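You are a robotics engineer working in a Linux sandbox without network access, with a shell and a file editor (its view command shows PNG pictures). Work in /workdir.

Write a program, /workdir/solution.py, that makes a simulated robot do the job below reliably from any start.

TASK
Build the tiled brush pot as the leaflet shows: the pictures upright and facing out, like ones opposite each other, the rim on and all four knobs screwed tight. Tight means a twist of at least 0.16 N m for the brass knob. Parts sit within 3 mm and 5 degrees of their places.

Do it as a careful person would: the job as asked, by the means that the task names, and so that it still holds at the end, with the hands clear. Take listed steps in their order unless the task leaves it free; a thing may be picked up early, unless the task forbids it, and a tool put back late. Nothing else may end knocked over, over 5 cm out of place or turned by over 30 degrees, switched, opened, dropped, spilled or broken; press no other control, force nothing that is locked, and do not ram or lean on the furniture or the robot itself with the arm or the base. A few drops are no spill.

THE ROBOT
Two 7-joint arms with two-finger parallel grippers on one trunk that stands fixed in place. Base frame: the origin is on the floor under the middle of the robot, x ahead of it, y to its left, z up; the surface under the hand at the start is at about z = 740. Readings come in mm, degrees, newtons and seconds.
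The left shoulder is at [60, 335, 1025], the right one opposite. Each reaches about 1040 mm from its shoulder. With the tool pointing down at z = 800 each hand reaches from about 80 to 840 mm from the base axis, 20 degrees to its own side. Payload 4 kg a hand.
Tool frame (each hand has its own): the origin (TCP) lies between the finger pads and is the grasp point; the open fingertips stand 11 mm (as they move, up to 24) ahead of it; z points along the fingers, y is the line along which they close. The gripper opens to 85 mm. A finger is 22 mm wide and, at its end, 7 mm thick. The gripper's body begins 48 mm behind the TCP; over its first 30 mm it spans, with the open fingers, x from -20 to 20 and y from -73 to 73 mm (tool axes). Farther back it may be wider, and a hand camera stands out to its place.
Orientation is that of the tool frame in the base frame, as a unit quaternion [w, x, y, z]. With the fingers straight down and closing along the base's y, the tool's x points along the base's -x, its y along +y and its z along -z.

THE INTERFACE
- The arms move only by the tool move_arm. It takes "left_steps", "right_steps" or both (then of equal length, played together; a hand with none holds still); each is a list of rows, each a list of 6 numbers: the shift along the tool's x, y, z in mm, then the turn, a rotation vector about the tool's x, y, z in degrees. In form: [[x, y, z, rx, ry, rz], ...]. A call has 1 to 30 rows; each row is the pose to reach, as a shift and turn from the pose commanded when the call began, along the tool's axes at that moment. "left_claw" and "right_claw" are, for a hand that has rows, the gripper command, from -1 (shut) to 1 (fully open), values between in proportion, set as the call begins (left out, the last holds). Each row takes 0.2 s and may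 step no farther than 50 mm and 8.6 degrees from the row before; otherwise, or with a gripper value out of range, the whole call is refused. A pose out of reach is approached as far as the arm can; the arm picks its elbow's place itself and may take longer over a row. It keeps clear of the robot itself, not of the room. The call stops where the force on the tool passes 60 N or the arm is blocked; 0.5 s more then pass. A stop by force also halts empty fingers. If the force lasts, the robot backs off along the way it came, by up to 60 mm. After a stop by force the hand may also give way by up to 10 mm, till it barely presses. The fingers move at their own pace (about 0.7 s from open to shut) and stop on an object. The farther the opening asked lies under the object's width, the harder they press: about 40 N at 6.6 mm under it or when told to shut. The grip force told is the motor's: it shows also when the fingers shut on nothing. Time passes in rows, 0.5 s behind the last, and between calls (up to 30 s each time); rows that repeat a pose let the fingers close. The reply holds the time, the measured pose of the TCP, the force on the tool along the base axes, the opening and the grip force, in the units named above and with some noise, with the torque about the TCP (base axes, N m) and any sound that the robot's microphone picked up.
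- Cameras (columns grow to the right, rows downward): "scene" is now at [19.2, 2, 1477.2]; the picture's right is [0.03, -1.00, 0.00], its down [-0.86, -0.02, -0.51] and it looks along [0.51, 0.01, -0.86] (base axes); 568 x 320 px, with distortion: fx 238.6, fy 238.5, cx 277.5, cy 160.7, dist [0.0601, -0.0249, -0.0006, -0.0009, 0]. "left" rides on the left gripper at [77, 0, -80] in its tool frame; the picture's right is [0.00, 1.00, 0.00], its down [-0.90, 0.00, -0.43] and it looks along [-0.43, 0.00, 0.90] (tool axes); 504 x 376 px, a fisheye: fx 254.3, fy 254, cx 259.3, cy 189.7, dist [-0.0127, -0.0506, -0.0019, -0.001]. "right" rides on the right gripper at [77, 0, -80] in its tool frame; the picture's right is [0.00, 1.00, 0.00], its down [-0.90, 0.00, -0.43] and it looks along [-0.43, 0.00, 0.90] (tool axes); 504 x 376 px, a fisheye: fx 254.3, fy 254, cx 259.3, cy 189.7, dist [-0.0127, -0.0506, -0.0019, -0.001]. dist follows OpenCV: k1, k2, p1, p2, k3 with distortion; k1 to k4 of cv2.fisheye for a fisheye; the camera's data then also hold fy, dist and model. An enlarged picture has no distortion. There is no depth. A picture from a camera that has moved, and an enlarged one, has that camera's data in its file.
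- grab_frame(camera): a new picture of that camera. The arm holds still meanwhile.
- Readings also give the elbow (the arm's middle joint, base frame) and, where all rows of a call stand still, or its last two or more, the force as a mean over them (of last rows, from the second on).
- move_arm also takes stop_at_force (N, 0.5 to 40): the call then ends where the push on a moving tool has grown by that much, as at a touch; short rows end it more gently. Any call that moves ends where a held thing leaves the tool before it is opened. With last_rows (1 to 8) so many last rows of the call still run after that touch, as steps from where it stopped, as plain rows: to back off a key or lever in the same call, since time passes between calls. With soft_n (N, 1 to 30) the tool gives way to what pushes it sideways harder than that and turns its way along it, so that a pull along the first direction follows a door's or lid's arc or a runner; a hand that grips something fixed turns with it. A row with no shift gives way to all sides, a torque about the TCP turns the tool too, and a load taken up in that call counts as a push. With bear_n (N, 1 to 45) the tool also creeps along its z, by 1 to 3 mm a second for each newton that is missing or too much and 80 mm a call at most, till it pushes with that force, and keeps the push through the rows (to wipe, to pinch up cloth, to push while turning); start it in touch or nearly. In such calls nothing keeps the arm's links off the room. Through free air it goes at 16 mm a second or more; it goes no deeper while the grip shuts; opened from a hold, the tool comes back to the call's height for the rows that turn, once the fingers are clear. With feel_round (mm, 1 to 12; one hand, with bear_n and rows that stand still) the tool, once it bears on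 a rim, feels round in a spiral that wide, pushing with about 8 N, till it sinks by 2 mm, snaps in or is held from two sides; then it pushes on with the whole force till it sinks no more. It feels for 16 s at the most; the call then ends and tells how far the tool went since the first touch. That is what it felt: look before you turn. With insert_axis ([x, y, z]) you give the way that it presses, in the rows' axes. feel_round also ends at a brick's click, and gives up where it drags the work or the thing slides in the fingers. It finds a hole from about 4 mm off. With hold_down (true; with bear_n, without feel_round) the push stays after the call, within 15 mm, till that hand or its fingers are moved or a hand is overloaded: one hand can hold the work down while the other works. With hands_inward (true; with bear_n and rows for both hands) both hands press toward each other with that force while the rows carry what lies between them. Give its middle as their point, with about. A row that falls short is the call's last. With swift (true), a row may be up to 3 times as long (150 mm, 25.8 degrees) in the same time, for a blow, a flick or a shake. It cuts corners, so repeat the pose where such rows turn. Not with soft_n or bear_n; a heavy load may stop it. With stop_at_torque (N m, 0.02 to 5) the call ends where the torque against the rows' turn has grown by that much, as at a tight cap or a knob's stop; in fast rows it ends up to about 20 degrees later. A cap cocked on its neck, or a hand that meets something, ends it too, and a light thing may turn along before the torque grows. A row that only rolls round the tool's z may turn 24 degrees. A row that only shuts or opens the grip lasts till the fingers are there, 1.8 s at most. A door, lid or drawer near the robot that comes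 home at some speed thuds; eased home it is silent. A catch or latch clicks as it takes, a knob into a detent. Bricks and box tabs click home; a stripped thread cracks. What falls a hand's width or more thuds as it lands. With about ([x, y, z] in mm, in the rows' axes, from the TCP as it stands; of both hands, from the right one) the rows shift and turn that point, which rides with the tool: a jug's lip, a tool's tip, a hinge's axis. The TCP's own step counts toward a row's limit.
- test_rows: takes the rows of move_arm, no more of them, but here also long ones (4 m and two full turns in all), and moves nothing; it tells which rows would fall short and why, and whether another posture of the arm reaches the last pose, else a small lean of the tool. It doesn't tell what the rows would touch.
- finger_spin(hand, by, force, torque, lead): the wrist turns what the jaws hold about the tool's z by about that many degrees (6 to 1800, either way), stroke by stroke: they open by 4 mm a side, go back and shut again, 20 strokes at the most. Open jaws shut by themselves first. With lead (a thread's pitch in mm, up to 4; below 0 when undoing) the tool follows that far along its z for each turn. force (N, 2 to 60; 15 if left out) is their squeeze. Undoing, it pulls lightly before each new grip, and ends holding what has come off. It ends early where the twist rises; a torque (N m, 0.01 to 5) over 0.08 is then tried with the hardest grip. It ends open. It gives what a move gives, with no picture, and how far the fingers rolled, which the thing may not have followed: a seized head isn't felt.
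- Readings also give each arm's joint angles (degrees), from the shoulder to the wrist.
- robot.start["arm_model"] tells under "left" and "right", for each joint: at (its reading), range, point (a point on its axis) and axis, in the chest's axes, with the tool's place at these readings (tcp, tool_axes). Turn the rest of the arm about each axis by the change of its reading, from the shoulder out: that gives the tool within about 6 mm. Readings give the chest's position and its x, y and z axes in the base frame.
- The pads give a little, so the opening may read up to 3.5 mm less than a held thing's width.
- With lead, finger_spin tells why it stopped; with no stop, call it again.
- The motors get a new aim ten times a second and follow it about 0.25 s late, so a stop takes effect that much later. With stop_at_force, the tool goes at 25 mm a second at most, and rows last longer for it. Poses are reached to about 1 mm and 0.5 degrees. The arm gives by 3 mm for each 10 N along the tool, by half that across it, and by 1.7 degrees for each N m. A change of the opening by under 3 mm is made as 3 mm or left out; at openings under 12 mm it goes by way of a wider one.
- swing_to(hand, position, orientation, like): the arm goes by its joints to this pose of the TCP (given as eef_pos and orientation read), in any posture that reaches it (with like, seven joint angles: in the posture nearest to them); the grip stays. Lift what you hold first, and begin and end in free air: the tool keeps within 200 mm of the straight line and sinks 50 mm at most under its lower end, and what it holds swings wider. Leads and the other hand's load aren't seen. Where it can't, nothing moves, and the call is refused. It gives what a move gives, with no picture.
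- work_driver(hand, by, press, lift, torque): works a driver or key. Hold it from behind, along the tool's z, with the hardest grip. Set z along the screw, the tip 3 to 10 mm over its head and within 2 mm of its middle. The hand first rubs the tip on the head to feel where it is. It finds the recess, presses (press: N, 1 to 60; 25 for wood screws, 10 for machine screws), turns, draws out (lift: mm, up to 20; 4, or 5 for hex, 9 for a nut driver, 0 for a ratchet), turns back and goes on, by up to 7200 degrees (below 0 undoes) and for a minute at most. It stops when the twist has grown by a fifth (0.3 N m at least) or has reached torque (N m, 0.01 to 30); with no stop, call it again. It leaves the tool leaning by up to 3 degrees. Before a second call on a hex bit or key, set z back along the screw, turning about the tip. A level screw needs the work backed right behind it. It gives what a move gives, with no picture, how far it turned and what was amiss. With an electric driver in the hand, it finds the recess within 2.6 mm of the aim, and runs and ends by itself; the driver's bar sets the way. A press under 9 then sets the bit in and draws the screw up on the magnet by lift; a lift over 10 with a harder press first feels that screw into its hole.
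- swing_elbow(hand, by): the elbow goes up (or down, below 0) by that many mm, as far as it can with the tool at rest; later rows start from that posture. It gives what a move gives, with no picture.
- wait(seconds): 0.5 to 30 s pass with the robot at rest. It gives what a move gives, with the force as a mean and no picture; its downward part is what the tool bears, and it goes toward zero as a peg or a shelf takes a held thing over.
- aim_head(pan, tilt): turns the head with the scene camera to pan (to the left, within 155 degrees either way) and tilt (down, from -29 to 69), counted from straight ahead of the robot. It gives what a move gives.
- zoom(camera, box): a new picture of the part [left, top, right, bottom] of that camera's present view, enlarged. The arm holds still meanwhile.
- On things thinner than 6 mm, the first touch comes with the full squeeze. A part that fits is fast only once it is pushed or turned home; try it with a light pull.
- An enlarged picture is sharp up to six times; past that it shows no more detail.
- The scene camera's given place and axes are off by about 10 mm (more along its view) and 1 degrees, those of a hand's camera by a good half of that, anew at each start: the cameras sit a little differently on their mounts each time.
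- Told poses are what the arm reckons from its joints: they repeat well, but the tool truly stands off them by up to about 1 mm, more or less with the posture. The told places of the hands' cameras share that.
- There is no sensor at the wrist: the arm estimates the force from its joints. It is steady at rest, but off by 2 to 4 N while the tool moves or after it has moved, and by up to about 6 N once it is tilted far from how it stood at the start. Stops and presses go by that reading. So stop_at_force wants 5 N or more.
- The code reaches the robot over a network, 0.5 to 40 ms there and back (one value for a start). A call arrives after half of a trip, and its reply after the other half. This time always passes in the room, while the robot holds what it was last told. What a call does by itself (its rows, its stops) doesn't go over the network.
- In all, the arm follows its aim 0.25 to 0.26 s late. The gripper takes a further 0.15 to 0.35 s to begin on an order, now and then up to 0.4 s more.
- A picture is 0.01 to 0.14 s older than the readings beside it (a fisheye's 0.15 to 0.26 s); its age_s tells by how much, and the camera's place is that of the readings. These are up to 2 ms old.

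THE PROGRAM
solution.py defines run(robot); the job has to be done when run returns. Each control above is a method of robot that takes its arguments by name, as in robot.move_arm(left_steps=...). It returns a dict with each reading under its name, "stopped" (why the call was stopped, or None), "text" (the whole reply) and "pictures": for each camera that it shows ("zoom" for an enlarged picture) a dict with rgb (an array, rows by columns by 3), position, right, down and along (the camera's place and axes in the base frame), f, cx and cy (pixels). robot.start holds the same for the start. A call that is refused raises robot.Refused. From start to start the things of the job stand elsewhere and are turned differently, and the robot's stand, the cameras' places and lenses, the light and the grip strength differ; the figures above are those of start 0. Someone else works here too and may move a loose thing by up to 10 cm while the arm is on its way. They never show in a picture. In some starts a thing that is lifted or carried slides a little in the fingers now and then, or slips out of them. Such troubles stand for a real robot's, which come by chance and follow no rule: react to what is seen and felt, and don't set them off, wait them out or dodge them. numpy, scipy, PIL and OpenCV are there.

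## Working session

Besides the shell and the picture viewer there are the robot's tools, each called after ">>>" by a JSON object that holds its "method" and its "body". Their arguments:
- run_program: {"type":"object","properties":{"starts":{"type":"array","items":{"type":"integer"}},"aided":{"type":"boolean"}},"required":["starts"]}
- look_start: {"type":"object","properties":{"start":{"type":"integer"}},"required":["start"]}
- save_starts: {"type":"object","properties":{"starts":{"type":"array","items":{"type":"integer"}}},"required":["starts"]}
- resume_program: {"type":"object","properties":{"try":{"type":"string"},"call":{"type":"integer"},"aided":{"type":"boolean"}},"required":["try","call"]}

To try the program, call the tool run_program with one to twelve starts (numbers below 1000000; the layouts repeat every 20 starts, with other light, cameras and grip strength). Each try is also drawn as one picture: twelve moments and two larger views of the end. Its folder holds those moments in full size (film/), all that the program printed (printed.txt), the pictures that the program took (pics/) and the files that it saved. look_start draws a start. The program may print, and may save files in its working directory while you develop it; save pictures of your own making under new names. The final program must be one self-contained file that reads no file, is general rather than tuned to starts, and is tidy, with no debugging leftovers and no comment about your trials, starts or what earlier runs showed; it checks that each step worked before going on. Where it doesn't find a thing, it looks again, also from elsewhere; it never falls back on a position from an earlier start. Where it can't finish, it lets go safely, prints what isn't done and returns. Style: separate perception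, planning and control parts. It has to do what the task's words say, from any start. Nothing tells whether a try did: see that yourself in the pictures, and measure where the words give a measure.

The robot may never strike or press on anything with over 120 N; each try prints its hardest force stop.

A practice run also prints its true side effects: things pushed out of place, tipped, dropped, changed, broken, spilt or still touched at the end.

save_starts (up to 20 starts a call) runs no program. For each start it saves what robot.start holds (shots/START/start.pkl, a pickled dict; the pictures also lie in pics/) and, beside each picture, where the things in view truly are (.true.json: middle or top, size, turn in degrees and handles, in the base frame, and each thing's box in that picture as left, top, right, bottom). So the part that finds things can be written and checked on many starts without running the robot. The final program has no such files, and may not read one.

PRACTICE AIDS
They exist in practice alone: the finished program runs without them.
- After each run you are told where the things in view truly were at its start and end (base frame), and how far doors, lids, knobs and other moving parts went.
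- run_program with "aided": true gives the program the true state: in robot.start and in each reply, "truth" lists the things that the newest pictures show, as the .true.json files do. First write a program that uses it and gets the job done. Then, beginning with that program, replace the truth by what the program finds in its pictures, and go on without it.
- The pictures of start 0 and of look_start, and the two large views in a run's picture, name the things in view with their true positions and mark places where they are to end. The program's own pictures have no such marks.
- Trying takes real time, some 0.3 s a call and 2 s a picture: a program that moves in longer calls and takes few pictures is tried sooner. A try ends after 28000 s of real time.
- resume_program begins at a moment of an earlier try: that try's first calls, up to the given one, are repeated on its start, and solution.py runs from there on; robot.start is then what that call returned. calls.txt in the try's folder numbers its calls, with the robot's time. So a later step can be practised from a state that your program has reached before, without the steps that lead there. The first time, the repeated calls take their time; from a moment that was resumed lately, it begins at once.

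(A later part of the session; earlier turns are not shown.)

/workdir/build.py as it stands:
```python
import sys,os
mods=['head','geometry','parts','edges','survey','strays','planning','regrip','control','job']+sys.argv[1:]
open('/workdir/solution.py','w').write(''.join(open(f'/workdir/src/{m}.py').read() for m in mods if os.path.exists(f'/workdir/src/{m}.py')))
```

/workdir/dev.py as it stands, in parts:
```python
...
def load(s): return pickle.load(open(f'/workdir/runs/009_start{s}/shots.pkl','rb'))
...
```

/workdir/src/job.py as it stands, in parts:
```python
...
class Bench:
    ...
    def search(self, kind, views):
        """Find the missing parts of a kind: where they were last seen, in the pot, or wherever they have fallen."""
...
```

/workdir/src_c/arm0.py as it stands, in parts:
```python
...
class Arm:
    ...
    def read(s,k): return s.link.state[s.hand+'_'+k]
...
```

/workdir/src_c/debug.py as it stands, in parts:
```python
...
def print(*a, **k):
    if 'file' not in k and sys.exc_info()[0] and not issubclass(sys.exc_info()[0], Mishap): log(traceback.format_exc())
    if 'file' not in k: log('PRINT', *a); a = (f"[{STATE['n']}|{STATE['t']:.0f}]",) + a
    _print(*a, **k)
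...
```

>>> {"method": "resume_program", "body": {"try": "054_start94", "call": 709, "aided": true}}

```text
start 94: the program ran to its end; ended at 1691 s after 25 calls; force stops 0; side effects: none; picture: runs/055_start94/film.png
truly, at the start (base frame, mm): pot base middle [551.0, 63.0, 809.0], turned -99.0 degrees; grooved post middle [399.0, 201.0, 804.0], turned -94.0 degrees; tall fish tile middle [347.0, -231.0, 802.0], turned -90.0 degrees; grooved post middle [460.0, 197.0, 804.0], turned -4.0 degrees; tall flower tile middle [409.0, -231.0, 802.0], turned -90.0 degrees; grooved post middle [522.0, 193.0, 804.0], turned -94.0 degrees; tall fish tile middle [471.0, -231.0, 802.0], turned -90.0 degrees; grooved post middle [584.0, 189.0, 804.0], turned 176.0 degrees; tall flower tile middle [533.0, -231.0, 802.0], turned -90.0 degrees; square rim middle [569.0, 370.0, 746.0], turned -68.0 degrees; brass knob middle [681.0, 77.0, 749.0], turned 159.0 degrees; brass knob middle [558.0, -373.0, 749.0], turned -168.0 degrees; brass knob middle [446.0, 22.0, 749.0], turned 93.0 degrees; brass knob middle [658.0, -139.0, 749.0], turned -175.0 degrees; peg stand middle [491.0, 195.0, 757.0], turned -94.0 degrees; tile rack middle [440.0, -231.0, 759.0], turned -90.0 degrees
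truly, at the end (base frame, mm): pot base middle [550.0, 64.0, 809.0], turned -100.0 degrees; grooved post middle [602.0, 101.0, 804.0], turned 171.0 degrees; tall fish tile middle [558.0, 108.0, 807.0], turned 170.0 degrees; grooved post middle [513.0, 116.0, 804.0], turned -99.0 degrees; tall flower tile middle [595.0, 56.0, 807.0], turned 80.0 degrees; grooved post middle [498.0, 26.0, 804.0], turned -10.0 degrees; grooved post middle [587.0, 12.0, 804.0], turned 80.0 degrees; tall flower tile middle [506.0, 71.0, 807.0], turned -100.0 degrees; square rim middle [550.0, 63.0, 863.0], turned -100.0 degrees; brass knob middle [427.0, -423.0, 749.0], turned 158.0 degrees; brass knob middle [587.0, 12.0, 878.0], turned -136.0 degrees; brass knob middle [513.0, 115.0, 878.0], turned 85.0 degrees; brass knob middle [602.0, 101.0, 878.0], turned 169.0 degrees; unfired yellow dish middle [384.0, 590.0, 750.0], turned -83.0 degrees; unfired yellow dish middle [471.0, 590.0, 750.0], turned -95.0 degrees; unfired teal cup middle [469.0, 680.0, 762.0], turned -95.0 degrees
[0|0] room 1.013924765082658
[23|1691] loose []
end t 1691.0 calls 23 pictures 5 cpu 14 MB 154
```

```bash
cd /workdir; cut -c1-260 runs/055_start94/log.txt | head -90
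```

```text
[0|0] PRINT room 1.013924765082658
[0|0] > put_down 
[1|1641]   fit#0 near knobx1 v0x1 s0.35 d[ 3.2 -3.  11.1] r[-4.1 -2.9 -2.7] vs truth [ 3.2 -2.  10.8] yaw -160.7
[1|1641]   fit#1 near knobx1 v0x1 s0.35 d[ 3.2 -3.  11.1] r[-4.1 -2.9 -2.7] vs truth [ 3.2 -2.  10.8] yaw -160.7
[1|1641]   fit#2 near knobx1 v0x1 s0.33 d[ 3.1 -4.5  4.4] r[-4.4 -2.6 -1.1] vs truth [ 3.1 -3.5 -0.9] yaw -159.1
[1|1641]   fit#3 near knobx1 v0x1 s0.26 d[ 3.2 -3.5  8.2] r[-0.2 -0.3 -0. ] vs truth [ 3.2 -2.5  7.9] yaw -158.0
[2|1646]       move_a r 13 {'stop_at_force': 10.0} [700.6  46.8 844. ] F [-0.5 -0.2  0.8] w 20.8 g 29.0 j [ 16  64  -9  42 -20  64  77] Mz -0.06  | knob [  0.4  10.2 -21. ] z814 y158 t1 base[-100.0]
[3|1647]       move_a r 1 {} [700.8  46.6 874.3] F [-1.  -0.5  0.9] w 20.8 g 29.0 j [ 16  63  -9  40 -20  67  76] Mz -0.15  | knob [  1.2  10.4 -20.3] z844 y158 t1 base[-100.0]
[4|1650]       move_a r 15 {} [ 425.6 -433.2  873.4] F [ 1.  -0.3 -1.8] w 20.8 g 29.0 j [-42  34 -11 103 -21  60 135] Mz 0.1  | knob [  0.4  10.2 -20.4] z843 y158 t1 base[-100.0]
[5|1652]       move_a r 6 {} [ 426.6 -431.9  799.5] F [ 0.   1.  -0.7] w 20.8 g 28.0 j [-42  42 -11 106 -21  49 138] Mz 0.27  | knob [  0.4   9.9 -20.5] z769 y158 t1 base[-100.0]
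[6|1652]   fit#4 near knobx1 v1x1 s0.37 d[0.3 0.1 0.5] r[-0.4  0.4 -1.2] vs truth [ 3.3 -2.  11.1] yaw -161.9
[6|1652]   fit#5 near knobx1 v1x1 s0.39 d[ 3.2 -3.2 10.3] r[-3.3 -2.7 -2.3] vs truth [ 2.9 -2.3  9.8] yaw -160.3
[6|1652]   fit#6 near knobx1 v1x1 s0.44 d[ 3.6 -3.6 14.2] r[-3.5 -3.1 -1.5] vs truth [ 3.4 -2.7  8.6] yaw -159.5
[6|1652]   fit#7 near knobx1 v1x1 s0.49 d[ 0.4 -0.5 -1.3] r[-0.3  0.  -0.1] vs truth [ 3.4 -2.6  9.3] yaw -160.8
[7|1654]       move_a r 4 {} [ 426.1 -432.8  770.9] F [-0.2  0.6 -1.2] w 20.8 g 29.0 j [-43  46 -12 106 -21  46 141] Mz 0.34  | knob [ -0.1   9.8 -20.9] z740 y158 t1 base[-100.0]
[8|1655]       move_a r 12 {'stop_at_force': 6.0} [ 426.3 -432.9  770.4] F [ 0.   1.  -0.3] w 20.8 g 29.0 j [-43  46 -12 106 -21  45 141] Mz 0.23 STOP | knob [  0.7   9.9 -20.4] z740 y158 t0 base[-100.0]
[9|1656]       move_a r 1 {} [ 426.3 -432.8  770.4] F [ 0.   1.  -0.6] w 20.8 g 29.0 j [-43  46 -12 106 -21  45 141] Mz 0.22  | knob [  0.7   9.8 -20.4] z740 y158 t0 base[-100.0]
[10|1657]       move_a r 1 {'right_claw': -0.2752941176470588} [ 426.3 -432.8  770.3] F [-0.5  1.1 -0.2] w 30.7 g 0.0 j [-43  46 -12 106 -21  46 141] Mz 0.18  | knob [  0.7   9.8 -21.3] z740 y158 t0 base[-100.0]
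[11|1659]       move_a r 6 {} [ 427.1 -455.6  810.2] F [ 0.6 -0.8  0.4] w 30.7 g 0.0 j [-45  42 -11 103 -19  53 139] Mz 0.04  
[12|1660]       move_a r 6 {} [ 426.9 -456.1  980. ] F [-0.6  0.   0.4] w 30.7 g 0.0 j [-46  26 -13  92 -18  78 130] Mz -0.06  
[13|1662]       move_a r 7 {} [ 426.8 -455.6  979.7] F [-0.4 -0.4  1. ] w 30.7 g 0.0 j [-27  15 -10 101   2  63 106] Mz -0.02  
[13|1662] > examine knob None [ 430.1 -425.4  759.3] tilt 5
[14|1664]       move_a r 4 {} [ 353.8 -405.4  979.1] F [-0.7 -1.9 -1.1] w 30.7 g 0.0 j [-24   4 -10 115   1  60  88] Mz 0.08  
[15|1665]       move_a r 5 {} [ 354.7 -404.4  940.6] F [-0.2  1.7 -0.8] w 30.7 g 0.0 j [-23   7 -10 120   1  52  87] Mz 0.25  
[17|1672]       move_a r 30 {} [ 414.8 -453.8  939.9] F [ 0.   0.  -0.1] w 30.7 g 0.0 j [ -2  16  22 109  -8  56 -91] Mz -0.06  
[19|1674]       move_a r 8 {} [ 561.8 -351.1  938.7] F [-0.9  0.5 -1.2] w 30.7 g 0.0 j [  7  31  16  84  -9  65 -95] Mz 0.06  
[20|1674]   fit#8 <genexpr> knobx1 v2x3 s0.11 d[-0.7 -1.9  0.4] r[-9.8  0.5 -8.6] 
[20|1674]   fit#9 <genexpr> knobx1 v2x3 s0.09 d[ 2.3 -2.5 -1.4] r[ -7.5 -10.8  -8.9] 
[20|1674]   fit#10 <genexpr> knobx1 v2x3 s0.06 d[-0.4 -2.   1.3] r[-0.9 19.5  9.5] 
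[20|1674]   fit#11 <genexpr> knobx1 v2x3 s0.08 d[ 2.5 -2.3 -1.1] r[10.8  1.8 -7.6] 
[20|1674]   fit#12 <genexpr> knobx1 v2x3 s0.06 d[ 1.9 -2.2 -1.5] r[-20.3  13.1  -7.6] 
[20|1674]   fit#13 <genexpr> knobx1 v2x3 s0.10 d[-0.3 -2.4  1.2] r[ 9.4 12.4  6.6] 
[20|1674]   fit#14 <genexpr> knobx1 v2x3 s0.12 d[ 1.9 -2.7 -1.4] r[-15.1   1.2  -6.1] 
[20|1674]   fit#15 <genexpr> knobx1 v2x3 s0.08 d[-0.  -2.5  0.7] r[ 5.3 -2.9 -4.9] 
[20|1674]   fit#16 <genexpr> knobx1 v2x3 s0.06 d[ 0.4  0.1 -2.8] r[-7.1 -6.   6. ] 
[20|1674]   fit#17 <genexpr> knobx1 v2x3 s0.07 d[-0.1 -1.9  1.1] r[  0.6 -11.8  -0.6] 
[20|1674]   fit#18 <genexpr> knobx1 v2x3 s0.06 d[ 2.8 -2.5 -1.5] r[ 5.6 -1.  -5.4] 
[20|1674]   fit#19 <genexpr> knobx1 v2x3 s0.09 d[ 3.3 -1.7  0.3] r[-5.6  1.9 -7.7] 
[20|1674]   fit#20 <genexpr> knobx1 v2x3 s0.07 d[-0.1 -2.2 -0.5] r[ 1.8 -2.1 14.5] 
[20|1674]   fit#21 <genexpr> knobx1 v2x3 s0.07 d[ 1.5 -0.2 -2.7] r[ 0.1 -5.8  8.8] 
[20|1674]   fit#22 <genexpr> knobx1 v2x3 s0.07 d[ 0.8 -1.8 -1.4] r[ 0.5 -6.   1.9] 
[20|1674]   fit#23 <genexpr> knobx1 v2x3 s0.07 d[-0.4 -0.9 -1.3] r[ 6.  -7.1 -6. ] 
[20|1674]   fit#24 <genexpr> knobx1 v2x3 s0.08 d[-0.2 -0.4 -1.5] r[ -4.3  -1.9 -11.5] 
[20|1674]   fit#25 <genexpr> knobx1 v2x3 s0.05 d[ 3.  -3.1 -0.3] r[-13.   -5.   -6.8] 
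[20|1674]   fit#26 <genexpr> knobx1 v2x3 s0.04 d[ 0.4 -2.6 -0.1] r[-2.3 -1.2  9.4] 
[20|1674]   fit#27 <genexpr> knobx1 v2x3 s0.04 d[ 0.8 -2.2  0.7] r[ 0.   6.7 -3.6] 
[20|1674]   fit#28 <genexpr> knobx1 v2x3 s0.05 d[ 0.5 -1.3 -0.1] r[-12.4  19.8  -1.3] 
[20|1674]   fit#29 <genexpr> knobx1 v2x3 s0.06 d[-0.4 -0.2 -0.2] r[-13.9   7.3 -10. ] 
[20|1674]   fit#30 <genexpr> knobx1 v2x3 s0.05 d[-0.2 -2.2  0.8] r[-20.6  -5.4  -5.7] 
[20|1674]   fit#31 <genexpr> knobx1 v2x3 s0.03 d[-0.5 -1.6 -0.1] r[-7.5 -4.6 11.7] 
[20|1674]   fit#32 <genexpr> knobx1 v2x3 s0.04 d[ 1.8 -2.  -1.3] r[-10.9 -19.7  -9.1] 
[20|1674]   fit#33 <genexpr> knobx1 v2x3 s0.07 d[ 0.  -0.5 -2.5] r[ 0.7 12.4 -1.2] 
[20|1674]   fit#34 <genexpr> knobx1 v2x3 s0.04 d[ 1.5 -2.4 -1.8] r[-3.1 10.6 -8.1] 
[20|1674]   fit#35 <genexpr> knobx1 v2x3 s0.02 d[ 2.1 -1.3 -1.1] r[-6.8  3.2 15.6] 
[20|1674]   fit#36 <genexpr> knobx1 v2x3 s0.06 d[ 2.8 -3.  -1. ] r[-6.5 -1.1  4.6] 
[20|1674]   fit#37 <genexpr> knobx1 v2x3 s0.05 d[ 1.  -0.8 -3. ] r[-5.4 -0.7  3.4] 
[20|1674]   fit#38 <genexpr> knobx1 v2x3 s0.06 d[ 0.5 -2.5 -0.4] r[  1.5 -10.1   3.7] 
[20|1674]   fit#39 <genexpr> knobx1 v2x3 s0.06 d[ 0.1 -1.5 -0.2] r[  3.9 -10.8  -1.9] 
[20|1674]   fit#40 <genexpr> knobx1 v2x3 s0.07 d[-0.4 -1.3  0.6] r[ 6.8 -9.2 -3.8] 
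[20|1674]   fit#41 <genexpr> knobx1 v2x3 s0.07 d[ 1.8 -1.7 -2.3] r[-9.7 -2.3 -4.5] 
[20|1674]   fit#42 <genexpr> knobx1 v2x3 s0.07 d[-0.2 -1.7 -0.1] r[-4.6 12.6 12.8] 
[20|1674]   fit#43 <genexpr> knobx1 v2x3 s0.07 d[-0.3 -2.3  1.1] r[ 5.2 13.5 -9.7] 
[20|1674]   fit#44 <genexpr> knobx1 v2x3 s0.05 d[ 3.5 -2.5  1.2] r[-6.6  1.3  1.9] 
[20|1674]   fit#45 <genexpr> knobx1 v2x3 s0.06 d[-0.5 -1.5 -0.4] r[12.8  5.3  6.3] 
[20|1674]   fit#46 <genexpr> knobx1 v2x3 s0.05 d[ 3.3 -2.3 -0.1] r[-11.1 -15.9  -1.7] 
[20|1674]   fit#47 <genexpr> knobx1 v2x3 s0.07 d[-0.  -2.9 -0.5] r[3.9 8.2 1.8] 
[20|1674]   fit#48 <genexpr> knobx1 v2x3 s0.05 d[-0.7 -0.7 -0.2] r[ 4.4 -8.7  0. ] 
[20|1674]   fit#49 <genexpr> knobx1 v2x3 s0.08 d[ 0.  -2.2 -0.4] r[-5.6 -0.7  5.7] 
[20|1674]   fit#50 <genexpr> knobx1 v2x3 s0.05 d[-0.1 -0.8 -2. ] r[-0.6  3.1 -2.7] 
[20|1674]   fit#51 <genexpr> knobx1 v2x3 s0.10 d[ 2.4 -2.5 -1.5] r[ 1.9  1.5 -4.3] 
[20|1674]   fit#52 <genexpr> knobx1 v2x3 s0.12 d[ 0.  -0.  -0.1] r[-0.5  0.3 -0.3] 
[20|1674]   fit#53 <genexpr> knobx1 v2x3 s0.11 d[-0.  -0.2 -0.2] r[-1.4 -0.2 -0.6] 
[20|1674]   fit#54 <genexpr> knobx1 v2x3 s0.10 d[ 0.3 -0.1  0.3] r[ 0.1  0.2 -2. ] 
[20|1674]   fit#55 <genexpr> knobx1 v2x3 s0.09 d[ 0.6 -0.1 -0.7] r[-0.6  1.5  0.3] 
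[20|1674]   fit#56 <genexpr> knobx1 v2x3 s0.06 d[ 0.9 -0.2 -0.3] r[ 0.4  3.7 -0.6] 
[20|1674]   fit#57 <genexpr> knobx1 v2x3 s0.04 d[-1.5  0.   1. ] r[2.7 2.9 2.7] 
[20|1674]   fit#58 recognise knobx1 v2x1 s0.09 d[ 2.8  5.6 -1. ] r[ 0.   0.  -0.1] vs truth [ 1.4  3.5 11.3] yaw -160.5
[20|1674]   fit#59 recognise knobx1 v3x1 s0.11 d[-2.4  1.8  0.4] r[-0.5  0.4  0. ] vs truth [-3.7 -0.3 12.8] yaw -160.2
[20|1674]   fit#60 recognise knobx1 v4x1 s0.20 d[ 0.1 -0.1  0.1] r[-0.1  0.1 -0.1] vs truth [-1.2 -2.2 12.5] yaw -160.5
[20|1674] REC None [2, 3, 4] | truth ('brass knob', [427.0, -423.0, 749.0], 0, 158.0)
[20|1674] < examine False
[21|1684]       move_a r 5 {} [ 561.3 -350.9 1086.4] F [-0.1  0.4 -1.3] w 30.7 g 0.0 j [  7  26  17  65  -7  89 -96] Mz -0.04  
[22|1688]       move_a r 16 {} [ 489.  -449.3 1084.5] F [ 0.  -0.1 -0.8] w 30.7 g 0.0 j [-16  18  -1  77   0  84  21] Mz 0.08  
[23|1691]       move_a r 15 {} [ 419.4 -539.4 1084.3] F [-0.7  0.8  1. ] w 30.7 g 0.0 j [-41  15 -14  82   3  83 136] Mz 0.04  
[23|1691] PRINT loose []
```

```bash
cd /workdir && python build.py && (python -m pyflakes solution.py 2>&1 | head; python -c "import ast;ast.parse(open('solution.py').read())"); wc -l solution.py; awk 'length>130' solution.py | wc -l; grep -n "development\|dbg\|truth" solution.py; diff final_c.py solution.py; cp solution.py final_d.py; rm -rf src_d; cp -r src src_d
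```

```text
python3.13: No module named pyflakes
2582 solution.py
0
1152a1153
> TIGHT_GAP = 8.0  # between the gripper and what stands round it
1277a1279,1286
> def way_out(hand, tool, body, solids):
>     """The end of the short rise, straight or slanting, that has the most room for a tool in a tight spot."""
>     directions = [UP, -tool[:3, 2], *(turn(UP * heading) @ (0.5, 0, 1) for heading in range(0, 360, 45))]
>     ends = [within_reach(hand, shifted(tool, 60 * unit(direction))) for direction in directions]
>     yaw = tool_yaw(tool)
>     return max(ends, key=lambda end: np.mean([min(room(one, body, solids), TIGHT_GAP) for one in line(tool, yaw, end, yaw)]))
> 
> 
1412,1413c1421,1422
< def crowding(tool, kind, height, solids):
<     """How tight it is for the open gripper at a pose and on its way down there."""
---
> def least_room(tool, kind, height, solids):
>     """The narrowest gap that the open gripper has at a pose and on its way down there."""
1415c1424,1428
<     gap = min(room(raised(tool, up), body, solids) for up in np.linspace(0, height, 4))
---
>     return min(room(raised(tool, up), body, solids) for up in np.linspace(0, height, 4))
> 
> 
> def crowding(tool, kind, height, solids):
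>     gap = least_room(tool, kind, height, solids)
1418a1432,1439
> def is_hemmed_in(part, solids):
>     """Whether every grip on an upright part that an arm reaches is a tight fit."""
>     height = HANDLING[part.kind].look_from
>     picks = [part.pose @ grasp for _, grasp in grasps(part)]
>     reached = [pick for pick in picks if any(strain(hand, raised(pick, height)) < 10 for hand in SIDES)]
>     return all(least_room(pick, part.kind, height, solids) < TIGHT_GAP for pick in reached)
> 
> 
1667a1689
> TOUCH = 6.0  # N
1797c1819,1825
<         stretches = route(self.hand, self.pose, self.yaw, goal, self.body, solids, 32 if self.load else 20)
---
>         def plan():
>             return route(self.hand, self.pose, self.yaw, goal, self.body, solids, 32 if self.load else 20)
> 
>         stretches = plan()
>         if stretches is None and room(self.pose, self.body, solids) < TIGHT_GAP:
>             self.feel_to(way_out(self.hand, self.pose, self.body, solids), 10.0, 5.0)
>             stretches = plan()
1835a1864,1870
>     def set_down(self, lowest):
>         """Lower the held part till it rests on something, let go and draw the fingers back."""
>         self.feel_to(lowest, TOUCH, 2.0)
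>         self.glide(raised(self.pose, 0.5))
>         self.release(self.opening + FINGER_ROOM)
>         self.glide(backed(self.pose, APPROACH), step=10.0)
> 
2139d2173
< TOUCH = 6.0
2199c2233
<                     in_doubt = self.draw_base_nearer()
---
>                     in_doubt = self.prepare()
2217a2252,2279
>     def finish(self):
>         """Leave the hands empty and clear; a part that cannot be taken to a free spot is set down where it is."""
>         with contextlib.suppress(*SETBACKS):
>             self.free_hands()
>         for arm in self.bench.arms.values():
>             with contextlib.suppress(*SETBACKS):
>                 if arm.load:
>                     arm.set_down(at_height(arm.pose, TABLE_Z))
>                 self.bench.park(arm)
> 
>     def prepare(self):
>         """Make room to work while the base is still bare; tells whether the table has to be looked at anew."""
>         if self.bench.mounted:
>             return False
>         if self.draw_base_nearer():
>             return True
>         if self.setbacks < MOST_SETBACKS / 2:
>             self.move_knobs_aside()
>         return False
> 
>     def move_knobs_aside(self):
>         """Move the knobs that the pot would hem in once it has grown."""
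>         bench = self.bench
>         grown = [Part(kind, bench.base.pose @ seats(kind, place)[0]) for kind in KIT for place in range(KIT[kind])]
>         for knob in [part for part in bench.loose if part.kind == 'knob' and tilt_of(part.pose) < 5]:
>             if is_hemmed_in(knob, Solids([*bench.fixtures, bench.base, *grown])):
>                 self.set_right(knob)
> 
2219c2281
<         """Draw the bare base by one of its rods if another is barely in reach; tells whether that was done."""
---
>         """Draw the base by one of its rods if another is barely in reach; tells whether that was done."""
2221c2283
<         is_far = not bench.mounted and screwing_stretch(bench.base) > EASY_STRETCH
---
>         is_far = screwing_stretch(bench.base) > EASY_STRETCH
2406c2468
<         bench, opening = self.bench, arm.opening + FINGER_ROOM
---
>         bench = self.bench
2419,2422c2481
<         arm.feel_to(raised(put, -10), TOUCH, 2.0)
<         arm.glide(raised(arm.pose, 0.5))
<         arm.release(opening)
<         arm.glide(backed(arm.pose, APPROACH), step=10.0)
---
>         arm.set_down(raised(put, -10))
2517,2519c2576
<     for finish in (builder.free_hands, *(functools.partial(builder.bench.park, arm) for arm in builder.bench.arms.values())):
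<         with contextlib.suppress(*SETBACKS):
<             finish()
---
>     builder.finish()
```

>>> {"method": "run_program", "body": {"starts": [114,103]}}

```text
start 114: the program ran to its end; ended at 2680 s after 1182 calls; force stops 0; side effects: none; picture: runs/056_start114/film.png
truly, at the start (base frame, mm): pot base middle [551.0, 63.0, 809.0], turned -99.0 degrees; grooved post middle [399.0, 201.0, 804.0], turned -94.0 degrees; tall fish tile middle [347.0, -231.0, 802.0], turned -90.0 degrees; grooved post middle [460.0, 197.0, 804.0], turned -4.0 degrees; tall flower tile middle [409.0, -231.0, 802.0], turned -90.0 degrees; grooved post middle [522.0, 193.0, 804.0], turned -94.0 degrees; tall fish tile middle [471.0, -231.0, 802.0], turned -90.0 degrees; grooved post middle [584.0, 189.0, 804.0], turned 176.0 degrees; tall flower tile middle [533.0, -231.0, 802.0], turned -90.0 degrees; square rim middle [569.0, 370.0, 746.0], turned -68.0 degrees; brass knob middle [681.0, 77.0, 749.0], turned 159.0 degrees; brass knob middle [558.0, -373.0, 749.0], turned -168.0 degrees; brass knob middle [446.0, 22.0, 749.0], turned 93.0 degrees; brass knob middle [658.0, -139.0, 749.0], turned -175.0 degrees; peg stand middle [491.0, 195.0, 757.0], turned -94.0 degrees; tile rack middle [440.0, -231.0, 759.0], turned -90.0 degrees
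truly, at the end (base frame, mm): pot base middle [551.0, 67.0, 809.0], turned -97.0 degrees; grooved post middle [602.0, 106.0, 804.0], turned 174.0 degrees; tall fish tile middle [556.0, 111.0, 807.0], turned 173.0 degrees; grooved post middle [512.0, 117.0, 804.0], turned -97.0 degrees; tall flower tile middle [596.0, 61.0, 807.0], turned 83.0 degrees; grooved post middle [501.0, 27.0, 804.0], turned -7.0 degrees; tall fish tile middle [546.0, 22.0, 807.0], turned -6.0 degrees; grooved post middle [591.0, 16.0, 804.0], turned 83.0 degrees; tall flower tile middle [507.0, 71.0, 807.0], turned -97.0 degrees; square rim middle [552.0, 67.0, 863.0], turned -97.0 degrees; brass knob middle [601.0, 106.0, 878.0], turned 139.0 degrees; brass knob middle [591.0, 17.0, 878.0], turned -130.0 degrees; brass knob middle [512.0, 117.0, 878.0], turned -162.0 degrees; brass knob middle [502.0, 27.0, 878.0], turned 171.0 degrees; unfired yellow dish middle [384.0, 590.0, 750.0], turned -83.0 degrees; unfired yellow dish middle [471.0, 590.0, 750.0], turned -95.0 degrees
Looking again: the post slipped out of the fingers.
Looking again: the knob slipped out of the fingers.
Looking again: the knob slipped out of the fingers.
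Looking again: the fingers met something on the way to the knob.
Looking again: the knob slipped out of the fingers.
The pot is built; its knobs bore twists of [0.3, 0.3, 0.3, 0.3] N m.

start 103: the program ran to its end; ended at 1945 s after 815 calls; force stops 0; side effects: none; picture: runs/056_start103/film.png
truly, at the start (base frame, mm): pot base middle [454.0, 84.0, 809.0], turned -89.0 degrees; grooved post middle [447.0, 227.0, 804.0], turned -94.0 degrees; tall fish tile middle [487.0, -241.0, 802.0], turned -86.0 degrees; grooved post middle [509.0, 222.0, 804.0], turned -4.0 degrees; tall flower tile middle [548.0, -236.0, 802.0], turned -86.0 degrees; grooved post middle [571.0, 218.0, 804.0], turned -94.0 degrees; tall fish tile middle [610.0, -231.0, 802.0], turned -86.0 degrees; grooved post middle [633.0, 213.0, 804.0], turned 176.0 degrees; tall flower tile middle [672.0, -226.0, 802.0], turned -86.0 degrees; square rim middle [663.0, 32.0, 746.0], turned 169.0 degrees; brass knob middle [790.0, -244.0, 749.0], turned -178.0 degrees; brass knob middle [421.0, -14.0, 749.0], turned -52.0 degrees; brass knob middle [706.0, -332.0, 749.0], turned -102.0 degrees; brass knob middle [578.0, -104.0, 749.0], turned 175.0 degrees; peg stand middle [540.0, 220.0, 757.0], turned -94.0 degrees; tile rack middle [579.0, -234.0, 759.0], turned -86.0 degrees
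truly, at the end (base frame, mm): pot base middle [452.0, 80.0, 809.0], turned -90.0 degrees; grooved post middle [407.0, 126.0, 804.0], turned -89.0 degrees; tall fish tile middle [497.0, 81.0, 807.0], turned 90.0 degrees; grooved post middle [407.0, 35.0, 804.0], turned -2.0 degrees; tall flower tile middle [452.0, 126.0, 807.0], turned -180.0 degrees; grooved post middle [497.0, 126.0, 804.0], turned 180.0 degrees; tall fish tile middle [407.0, 81.0, 807.0], turned -90.0 degrees; grooved post middle [497.0, 35.0, 804.0], turned 90.0 degrees; tall flower tile middle [452.0, 35.0, 807.0], turned 0.0 degrees; square rim middle [452.0, 81.0, 863.0], turned 180.0 degrees; brass knob middle [407.0, 125.0, 878.0], turned 178.0 degrees; brass knob middle [497.0, 35.0, 878.0], turned -34.0 degrees; brass knob middle [407.0, 35.0, 878.0], turned -93.0 degrees; brass knob middle [497.0, 125.0, 878.0], turned 180.0 degrees; unfired yellow dish middle [434.0, 590.0, 750.0], turned -83.0 degrees; unfired yellow dish middle [521.0, 590.0, 750.0], turned -95.0 degrees
The pot is built; its knobs bore twists of [0.3, 0.3, 0.3, 0.3] N m.
```

View /workdir/runs/056_start114/film.png

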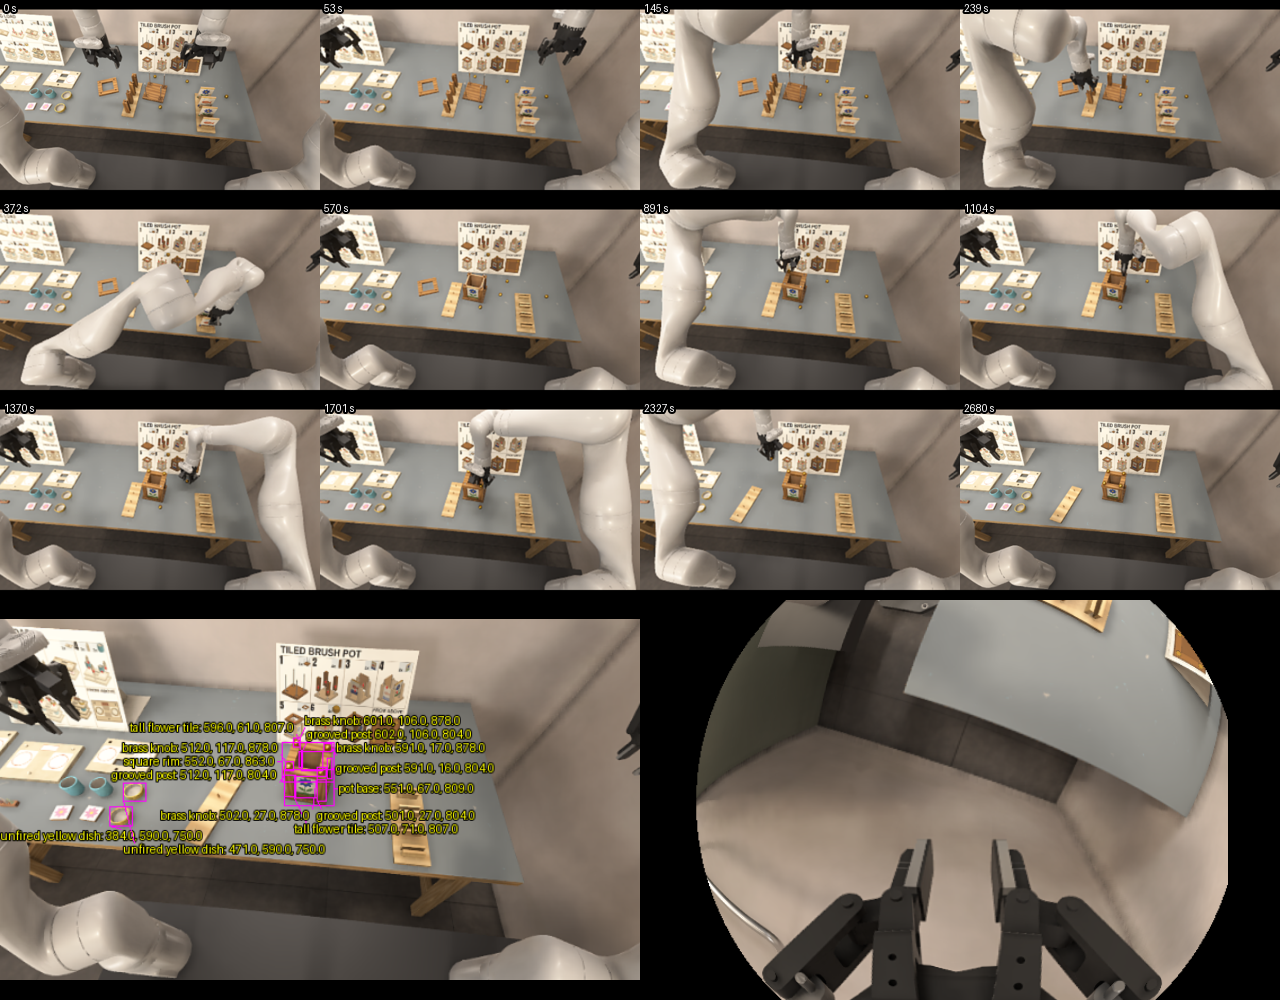

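View /workdir/runs/056_start103/film.png

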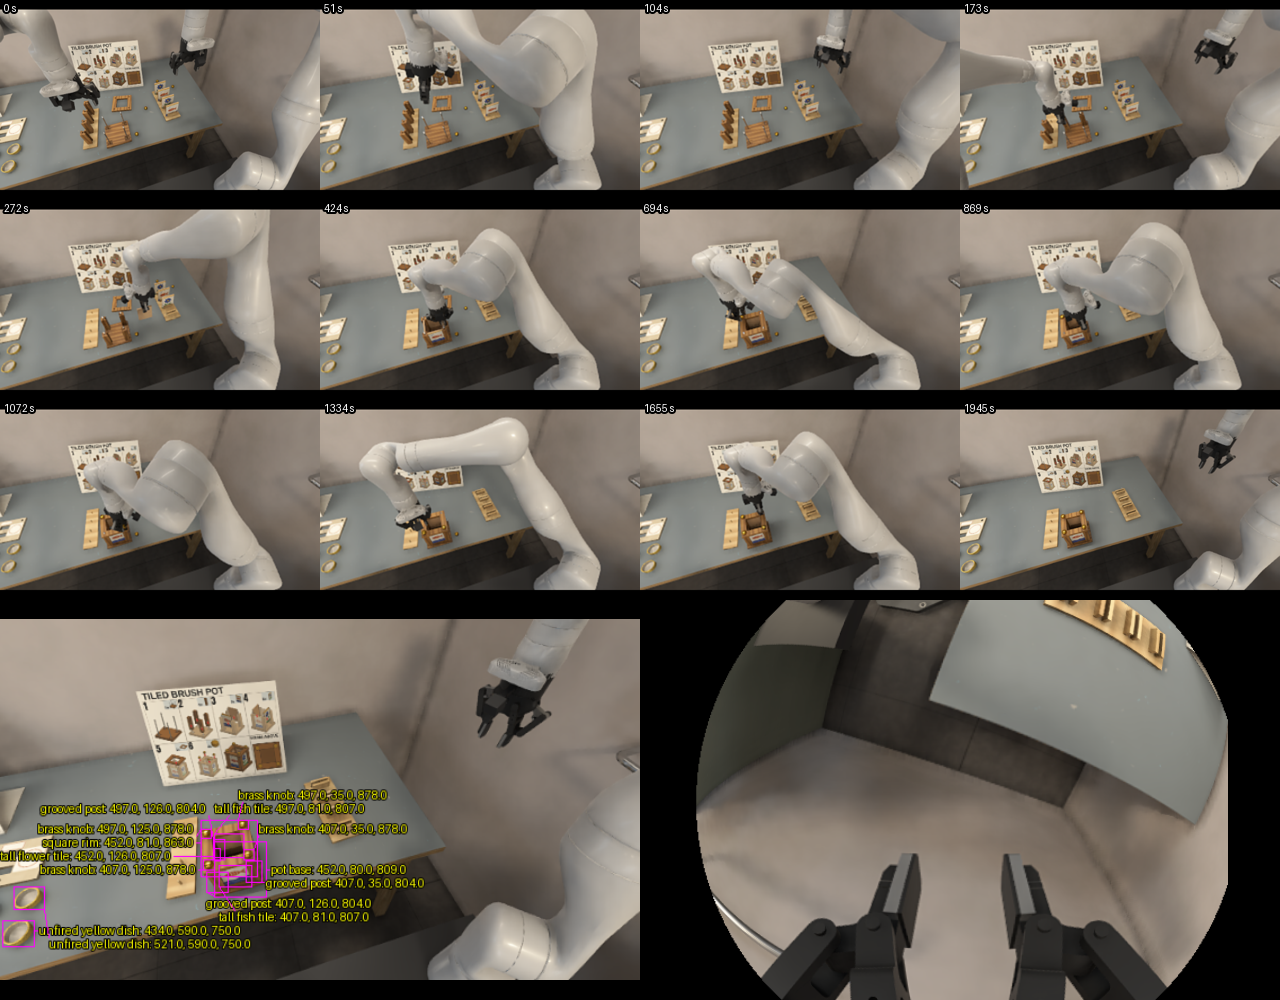

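```bash
cd /workdir; cmp solution.py final_d.py && echo clean
```

```text
clean
```

```bash
cd /workdir && cat > t75.py <<'EOF'
import json,glob,re,numpy as np
run='runs/056_start114'
for f in sorted(glob.glob(run+'/pics/*_zoom.json'),key=lambda f:int(re.search(r'(\d+)_zoom',f).group(1)))[-125:]:
    p=json.load(open(f)); print(re.search(r'(\d+)_zoom',f).group(1),np.round(p['position']).astype(int).tolist(),round(p['f']),end=' | ')
EOF
python t75.py; echo; cat mont.py; awk '$2>1690 && $2<2340' runs/056_start114/calls.txt | awk '{printf "%s:%s:%s ",$1,$2,substr($4,1,4)}'
```

```text
380 [518, 149, 1081] 473 | 395 [517, 150, 983] 771 | 402 [657, 354, 915] 546 | 407 [658, 354, 870] 309 | 413 [600, 10, 1006] 486 | 414 [600, 10, 1006] 303 | 425 [618, 5, 1032] 557 | 429 [528, -170, 900] 1488 | 434 [527, -169, 864] 1424 | 438 [590, 25, 1012] 376 | 439 [590, 25, 1012] 1422 | 449 [583, 174, 1038] 529 | 450 [583, 174, 1038] 1491 | 490 [583, 176, 1032] 511 | 491 [583, 176, 1032] 1488 | 519 [583, 176, 1030] 511 | 520 [583, 176, 1030] 1486 | 556 [625, -409, 901] 1491 | 562 [623, -413, 867] 1420 | 569 [660, 42, 1013] 454 | 570 [660, 42, 1013] 1420 | 581 [513, 22, 1037] 461 | 582 [513, 22, 1037] 1491 | 625 [512, 20, 1032] 450 | 626 [512, 20, 1032] 1488 | 655 [514, 21, 1031] 447 | 656 [514, 21, 1031] 1491 | 664 [514, 20, 1031] 441 | 665 [514, 20, 1031] 1491 | 695 [590, -100, 900] 1491 | 701 [600, -87, 867] 1418 | 707 [441, 76, 1013] 454 | 708 [441, 76, 1013] 1418 | 717 [426, 25, 1037] 604 | 718 [426, 25, 1038] 1491 | 763 [425, 26, 1033] 589 | 764 [425, 26, 1033] 1486 | 791 [427, 22, 1032] 580 | 792 [427, 22, 1032] 1491 | 801 [427, 22, 1032] 583 | 802 [427, 22, 1032] 1491 | 832 [349, 22, 881] 1479 | 837 [351, 42, 846] 1436 | 842 [341, -356, 1165] 246 | 844 [508, -318, 1164] 246 | 846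 [482, -85, 1165] 246 | 848 [326, -98, 1166] 246 | 851 [338, 331, 1165] 246 | 853 [505, 291, 1164] 246 | 855 [483, 58, 1167] 246 | 857 [325, 73, 1165] 246 | 861 [417, -59, 1020] 1306 | 863 [367, 73, 1019] 1304 | 865 [492, 144, 1020] 774 | 872 [470, -66, 891] 1486 | 877 [490, -46, 874] 1438 | 889 [402, 313, 1165] 246 | 891 [568, 270, 1164] 246 | 893 [539, 38, 1157] 246 | 895 [390, 45, 1164] 246 | 898 [408, -378, 1164] 246 | 900 [572, -337, 1165] 246 | 902 [546, -102, 1166] 246 | 904 [388, -112, 1165] 246 | 908 [550, 257, 1020] 1413 | 911 [363, 225, 1020] 738 | 913 [486, 78, 1020] 1450 | 920 [351, 240, 870] 1486 | 925 [368, 231, 848] 1436 | 930 [321, 314, 841] 1436 | 940 [327, 384, 1020] 1149 | 943 [451, 238, 1020] 763 | 948 [514, 414, 1021] 706 | 956 [492, 222, 849] 1484 | 963 [419, 370, 1165] 246 | 965 [584, 329, 1165] 246 | 967 [558, 94, 1166] 246 | 969 [400, 103, 1164] 246 | 972 [414, -322, 1165] 246 | 974 [581, -278, 1166] 246 | 976 [551, -45, 1156] 246 | 978 [401, -52, 1166] 246 | 981 [324, 388, 1021] 1145 | 984 [448, 241, 1021] 763 | 989 [513, 419, 1021] 710 | 995 [494, 374, 912] 1488 | 1000 [497, 371, 887] 1438 | 1005 [775, 290, 892] 1431 | 1016 [665, 251, 1020] 1466 | 1019 [667, 440, 1020] 746 | 1022 [832, 346, 1021] 1427 | 1028 [639, 312, 895] 1486 | 1033 [669, 336, 894] 1411 | 1038 [656, 452, 837] 1422 | 1050 [665, 249, 1020] 1466 | 1052 [665, 439, 1021] 753 | 1055 [831, 345, 1022] 1434 | 1059 [759, 278, 901] 1488 | 1067 [351, 368, 1165] 246 | 1069 [515, 328, 1164] 246 | 1071 [488, 97, 1165] 246 | 1073 [332, 110, 1166] 246 | 1076 [345, -322, 1166] 246 | 1078 [513, -278, 1164] 246 | 1080 [490, -45, 1166] 246 | 1083 [335, -59, 1166] 246 | 1087 [663, 251, 1021] 1471 | 1089 [665, 440, 1021] 742 | 1092 [830, 345, 1020] 1422 | 1100 [773, 356, 908] 1484 | 1105 [780, 367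, 886] 1413 | 1109 [682, 320, 910] 1400 | 1122 [665, 250, 1020] 1469 | 1124 [666, 438, 1021] 749 | 1127 [830, 344, 1021] 1431 | 1131 [687, 278, 902] 1488 | 1136 [687, 277, 868] 1422 | 1143 [466, 52, 1015] 349 | 1144 [466, 52, 1015] 1420 | 1155 [497, 188, 1038] 577 | 1156 [497, 188, 1038] 1488 | 1195 [496, 190, 1033] 566 | 1196 [497, 190, 1033] 1488 | 1223 [497, 192, 1030] 532 | 1224 [497, 192, 1030] 1488 | 
import sys
from PIL import Image, ImageDraw
run, out, cols = sys.argv[1], sys.argv[2], int(sys.argv[3])
ids = sys.argv[4:]
W=420
ims=[]
for i in ids:
    im=Image.open(f'runs/{run}/pics/{int(i):03d}_zoom.png').convert('RGB')
    s=W/max(im.size)
    im=im.resize((int(im.width*s),int(im.height*s)))
    ImageDraw.Draw(im).text((4,4),i,fill=(255,0,0))
    ims.append(im)
H=max(im.height for im in ims)
rows=(len(ims)+cols-1)//cols
M=Image.new('RGB',(W*cols,H*rows))
for k,im in enumerate(ims): M.paste(im,((k%cols)*W,(k//cols)*H))
M.save(out)
746:1690.4:move 747:1691.3:move 748:1692.1:move 749:1693.2:move 750:1694.5:move 751:1695.7:move 752:1696.8:move 753:1698.0:move 754:1699.1:move 755:1700.3:move 756:1701.4:move 757:1702.1:move 758:1703.3:move 759:1704.6:move 760:1706.0:move 761:1718.8:fing 762:1732.5:fing 763:1745.6:fing 764:1746.8:move 765:1748.1:move 766:1750.2:move 767:1752.6:move 768:1752.6:zoom 769:1753.9:move 770:1756.5:move 771:1757.6:move 772:1759.2:move 773:1759.2:zoom 774:1760.8:move 775:1762.1:move 776:1763.7:move 777:1767.0:move 778:1767.0:zoom 779:1769.2:move 780:1769.2:zoom 781:1771.8:move 782:1771.8:zoom 783:1773.8:move 784:1773.8:zoom 785:1777.0:move 786:1779.5:move 787:1779.6:zoom 788:1781.7:move 789:1781.8:zoom 790:1784.3:move 791:1784.4:zoom 792:1786.3:move 793:1786.4:zoom 794:1795.2:move 795:1797.5:move 796:1797.6:zoom 797:1799.5:move 798:1799.6:zoom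 799:1803.3:move 800:1803.4:zoom 801:1809.7:move 802:1812.2:move 803:1816.7:test 804:1817.9:move 805:1822.2:move 806:1825.8:move 807:1825.8:zoom 808:1826.6:move 809:1828.8:move 810:1830.1:move 811:1831.9:move 812:1831.9:zoom 813:1832.1:test 814:1832.2:test 815:1832.2:test 816:1832.3:test 817:1836.8:move 818:1838.4:move 819:1840.7:move 820:1842.0:move 821:1844.6:move 822:1853.6:swin 823:1856.1:move 824:1856.2:zoom 825:1858.3:move 826:1858.4:zoom 827:1860.9:move 828:1861.0:zoom 829:1862.9:move 830:1863.0:zoom 831:1866.3:move 832:1868.7:move 833:1868.7:zoom 834:1870.9:move 835:1870.9:zoom 836:1873.5:move 837:1873.5:zoom 838:1875.5:move 839:1875.5:zoom 840:1887.2:move 841:1889.8:move 842:1889.8:zoom 843:1890.6:move 844:1892.9:move 845:1893.0:zoom 846:1896.7:move 847:1896.8:zoom 848:1903.4:move 849:1908.8:move 850:1919.2:test 851:1920.3:move 852:1924.8:move 853:1928.2:move 854:1928.2:zoom 855:1929.0:move 856:1931.1:move 857:1932.3:move 858:1934.0:move 859:1934.0:zoom 860:1934.3:test 861:1935.2:move 862:1937.1:move 863:1938.3:move 864:1938.3:zoom 865:1939.8:move 866:1941.2:move 867:1941.9:move 868:1943.1:move 869:1944.8:move 870:1946.4:move 871:1948.5:move 872:1953.0:move 873:1954.8:move 874:1954.8:zoom 875:1955.5:move 876:1957.7:move 877:1957.7:zoom 878:1959.3:move 879:1964.5:move 880:1966.0:move 881:1968.4:move 882:1968.4:zoom 883:1975.3:move 884:1976.7:move 885:1983.4:test 886:1984.3:move 887:1987.3:move 888:1990.8:move 889:1990.8:zoom 890:1991.6:move 891:1994.0:move 892:1995.4:move 893:1996.5:move 894:1998.8:move 895:2002.2:move 896:2002.2:zoom 897:2004.4:move 898:2004.4:zoom 899:2007.1:move 900:2007.2:zoom 901:2009.2:move 902:2009.2:zoom 903:2013.0:move 904:2016.3:move 905:2016.3:zoom 906:2018.5:move 907:2018.5:zoom 908:2021.1:move 909:2021.1:zoom 910:2023.1:move 911:2023.1:zoom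 912:2033.8:move 913:2036.4:move 914:2036.4:zoom 915:2037.2:move 916:2039.3:move 917:2039.4:zoom 918:2041.0:move 919:2046.2:move 920:2048.3:move 921:2050.6:move 922:2050.6:zoom 923:2057.5:move 924:2058.8:move 925:2060.2:test 926:2064.6:move 927:2067.9:move 928:2067.9:zoom 929:2068.7:move 930:2070.9:move 931:2072.0:move 932:2073.8:move 933:2073.8:zoom 934:2074.0:test 935:2074.9:move 936:2077.5:move 937:2079.0:move 938:2079.1:zoom 939:2080.7:move 940:2083.2:move 941:2084.7:move 942:2085.4:move 943:2086.4:move 944:2088.2:move 945:2089.7:move 946:2090.8:move 947:2093.7:move 948:2095.2:move 949:2095.3:zoom 950:2099.1:move 951:2099.1:zoom 952:2101.1:move 953:2102.2:move 954:2102.2:zoom 955:2109.1:move 956:2113.1:move 957:2114.2:test 958:2120.6:move 959:2124.1:move 960:2124.1:zoom 961:2124.9:move 962:2127.2:move 963:2128.4:move 964:2130.1:move 965:2130.2:zoom 966:2130.4:test 967:2131.2:move 968:2135.1:move 969:2136.2:move 970:2136.3:zoom 971:2137.8:move 972:2140.4:move 973:2141.9:move 974:2142.7:move 975:2143.6:move 976:2145.3:move 977:2147.1:move 978:2149.2:move 979:2153.2:move 980:2156.9:move 981:2158.5:move 982:2158.5:zoom 983:2162.3:move 984:2162.3:zoom 985:2164.3:move 986:2165.4:move 987:2165.4:zoom 988:2171.9:move 989:2174.5:move 990:2176.6:move 991:2176.7:zoom 992:2177.6:move 993:2180.1:move 994:2181.5:move 995:2182.9:move 996:2184.2:move 997:2186.6:move 998:2190.6:move 999:2190.6:zoom 1000:2192.8:move 1001:2192.8:zoom 1002:2195.4:move 1003:2195.4:zoom 1004:2197.4:move 1005:2197.4:zoom 1006:2200.6:move 1007:2203.9:move 1008:2203.9:zoom 1009:2206.1:move 1010:2206.1:zoom 1011:2208.7:move 1012:2208.7:zoom 1013:2210.7:move 1014:2210.7:zoom 1015:2219.9:move 1016:2222.5:move 1017:2224.8:move 1018:2224.9:zoom 1019:2228.7:move 1020:2228.7:zoom 1021:2230.7:move 1022:2231.8:move 1023:2231.8:zoom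 1024:2238.6:move 1025:2242.3:move 1026:2243.1:test 1027:2243.1:test 1028:2244.3:move 1029:2249.3:move 1030:2252.7:move 1031:2252.7:zoom 1032:2253.7:move 1033:2255.8:move 1034:2257.0:move 1035:2258.7:move 1036:2258.8:zoom 1037:2258.9:test 1038:2259.7:move 1039:2262.3:move 1040:2262.3:zoom 1041:2264.0:move 1042:2266.4:move 1043:2267.8:move 1044:2268.5:move 1045:2269.6:move 1046:2271.4:move 1047:2275.1:move 1048:2284.1:swin 1049:2288.6:move 1050:2290.8:move 1051:2295.5:move 1052:2297.0:move 1053:2297.1:zoom 1054:2300.8:move 1055:2300.9:zoom 1056:2302.8:move 1057:2304.0:move 1058:2304.0:zoom 1059:2310.4:move 1060:2314.6:move 1061:2316.7:move 1062:2316.8:zoom 1063:2317.7:move 1064:2320.2:move 1065:2321.4:move 1066:2322.9:move 1067:2322.9:zoom 1068:2324.4:move 1069:2325.9:move 1070:2327.4:move 1071:2329.0:move 1072:2330.1:move 1073:2330.2:zoom 1074:2330.7:zoom 1075:2331.5:move 1076:2332.7:move 1077:2333.4:move 1078:2334.2:move 1079:2336.1:move 1080:2337.4:move 1081:2338.5:move 1082:2339.7:move 
```

```bash
cd /workdir && python mont.py 056_start114 m.png 4 832 837 848 857 865 872 877 895 908 913 920 925 930 943 956 969
```

```text
(no output)
```

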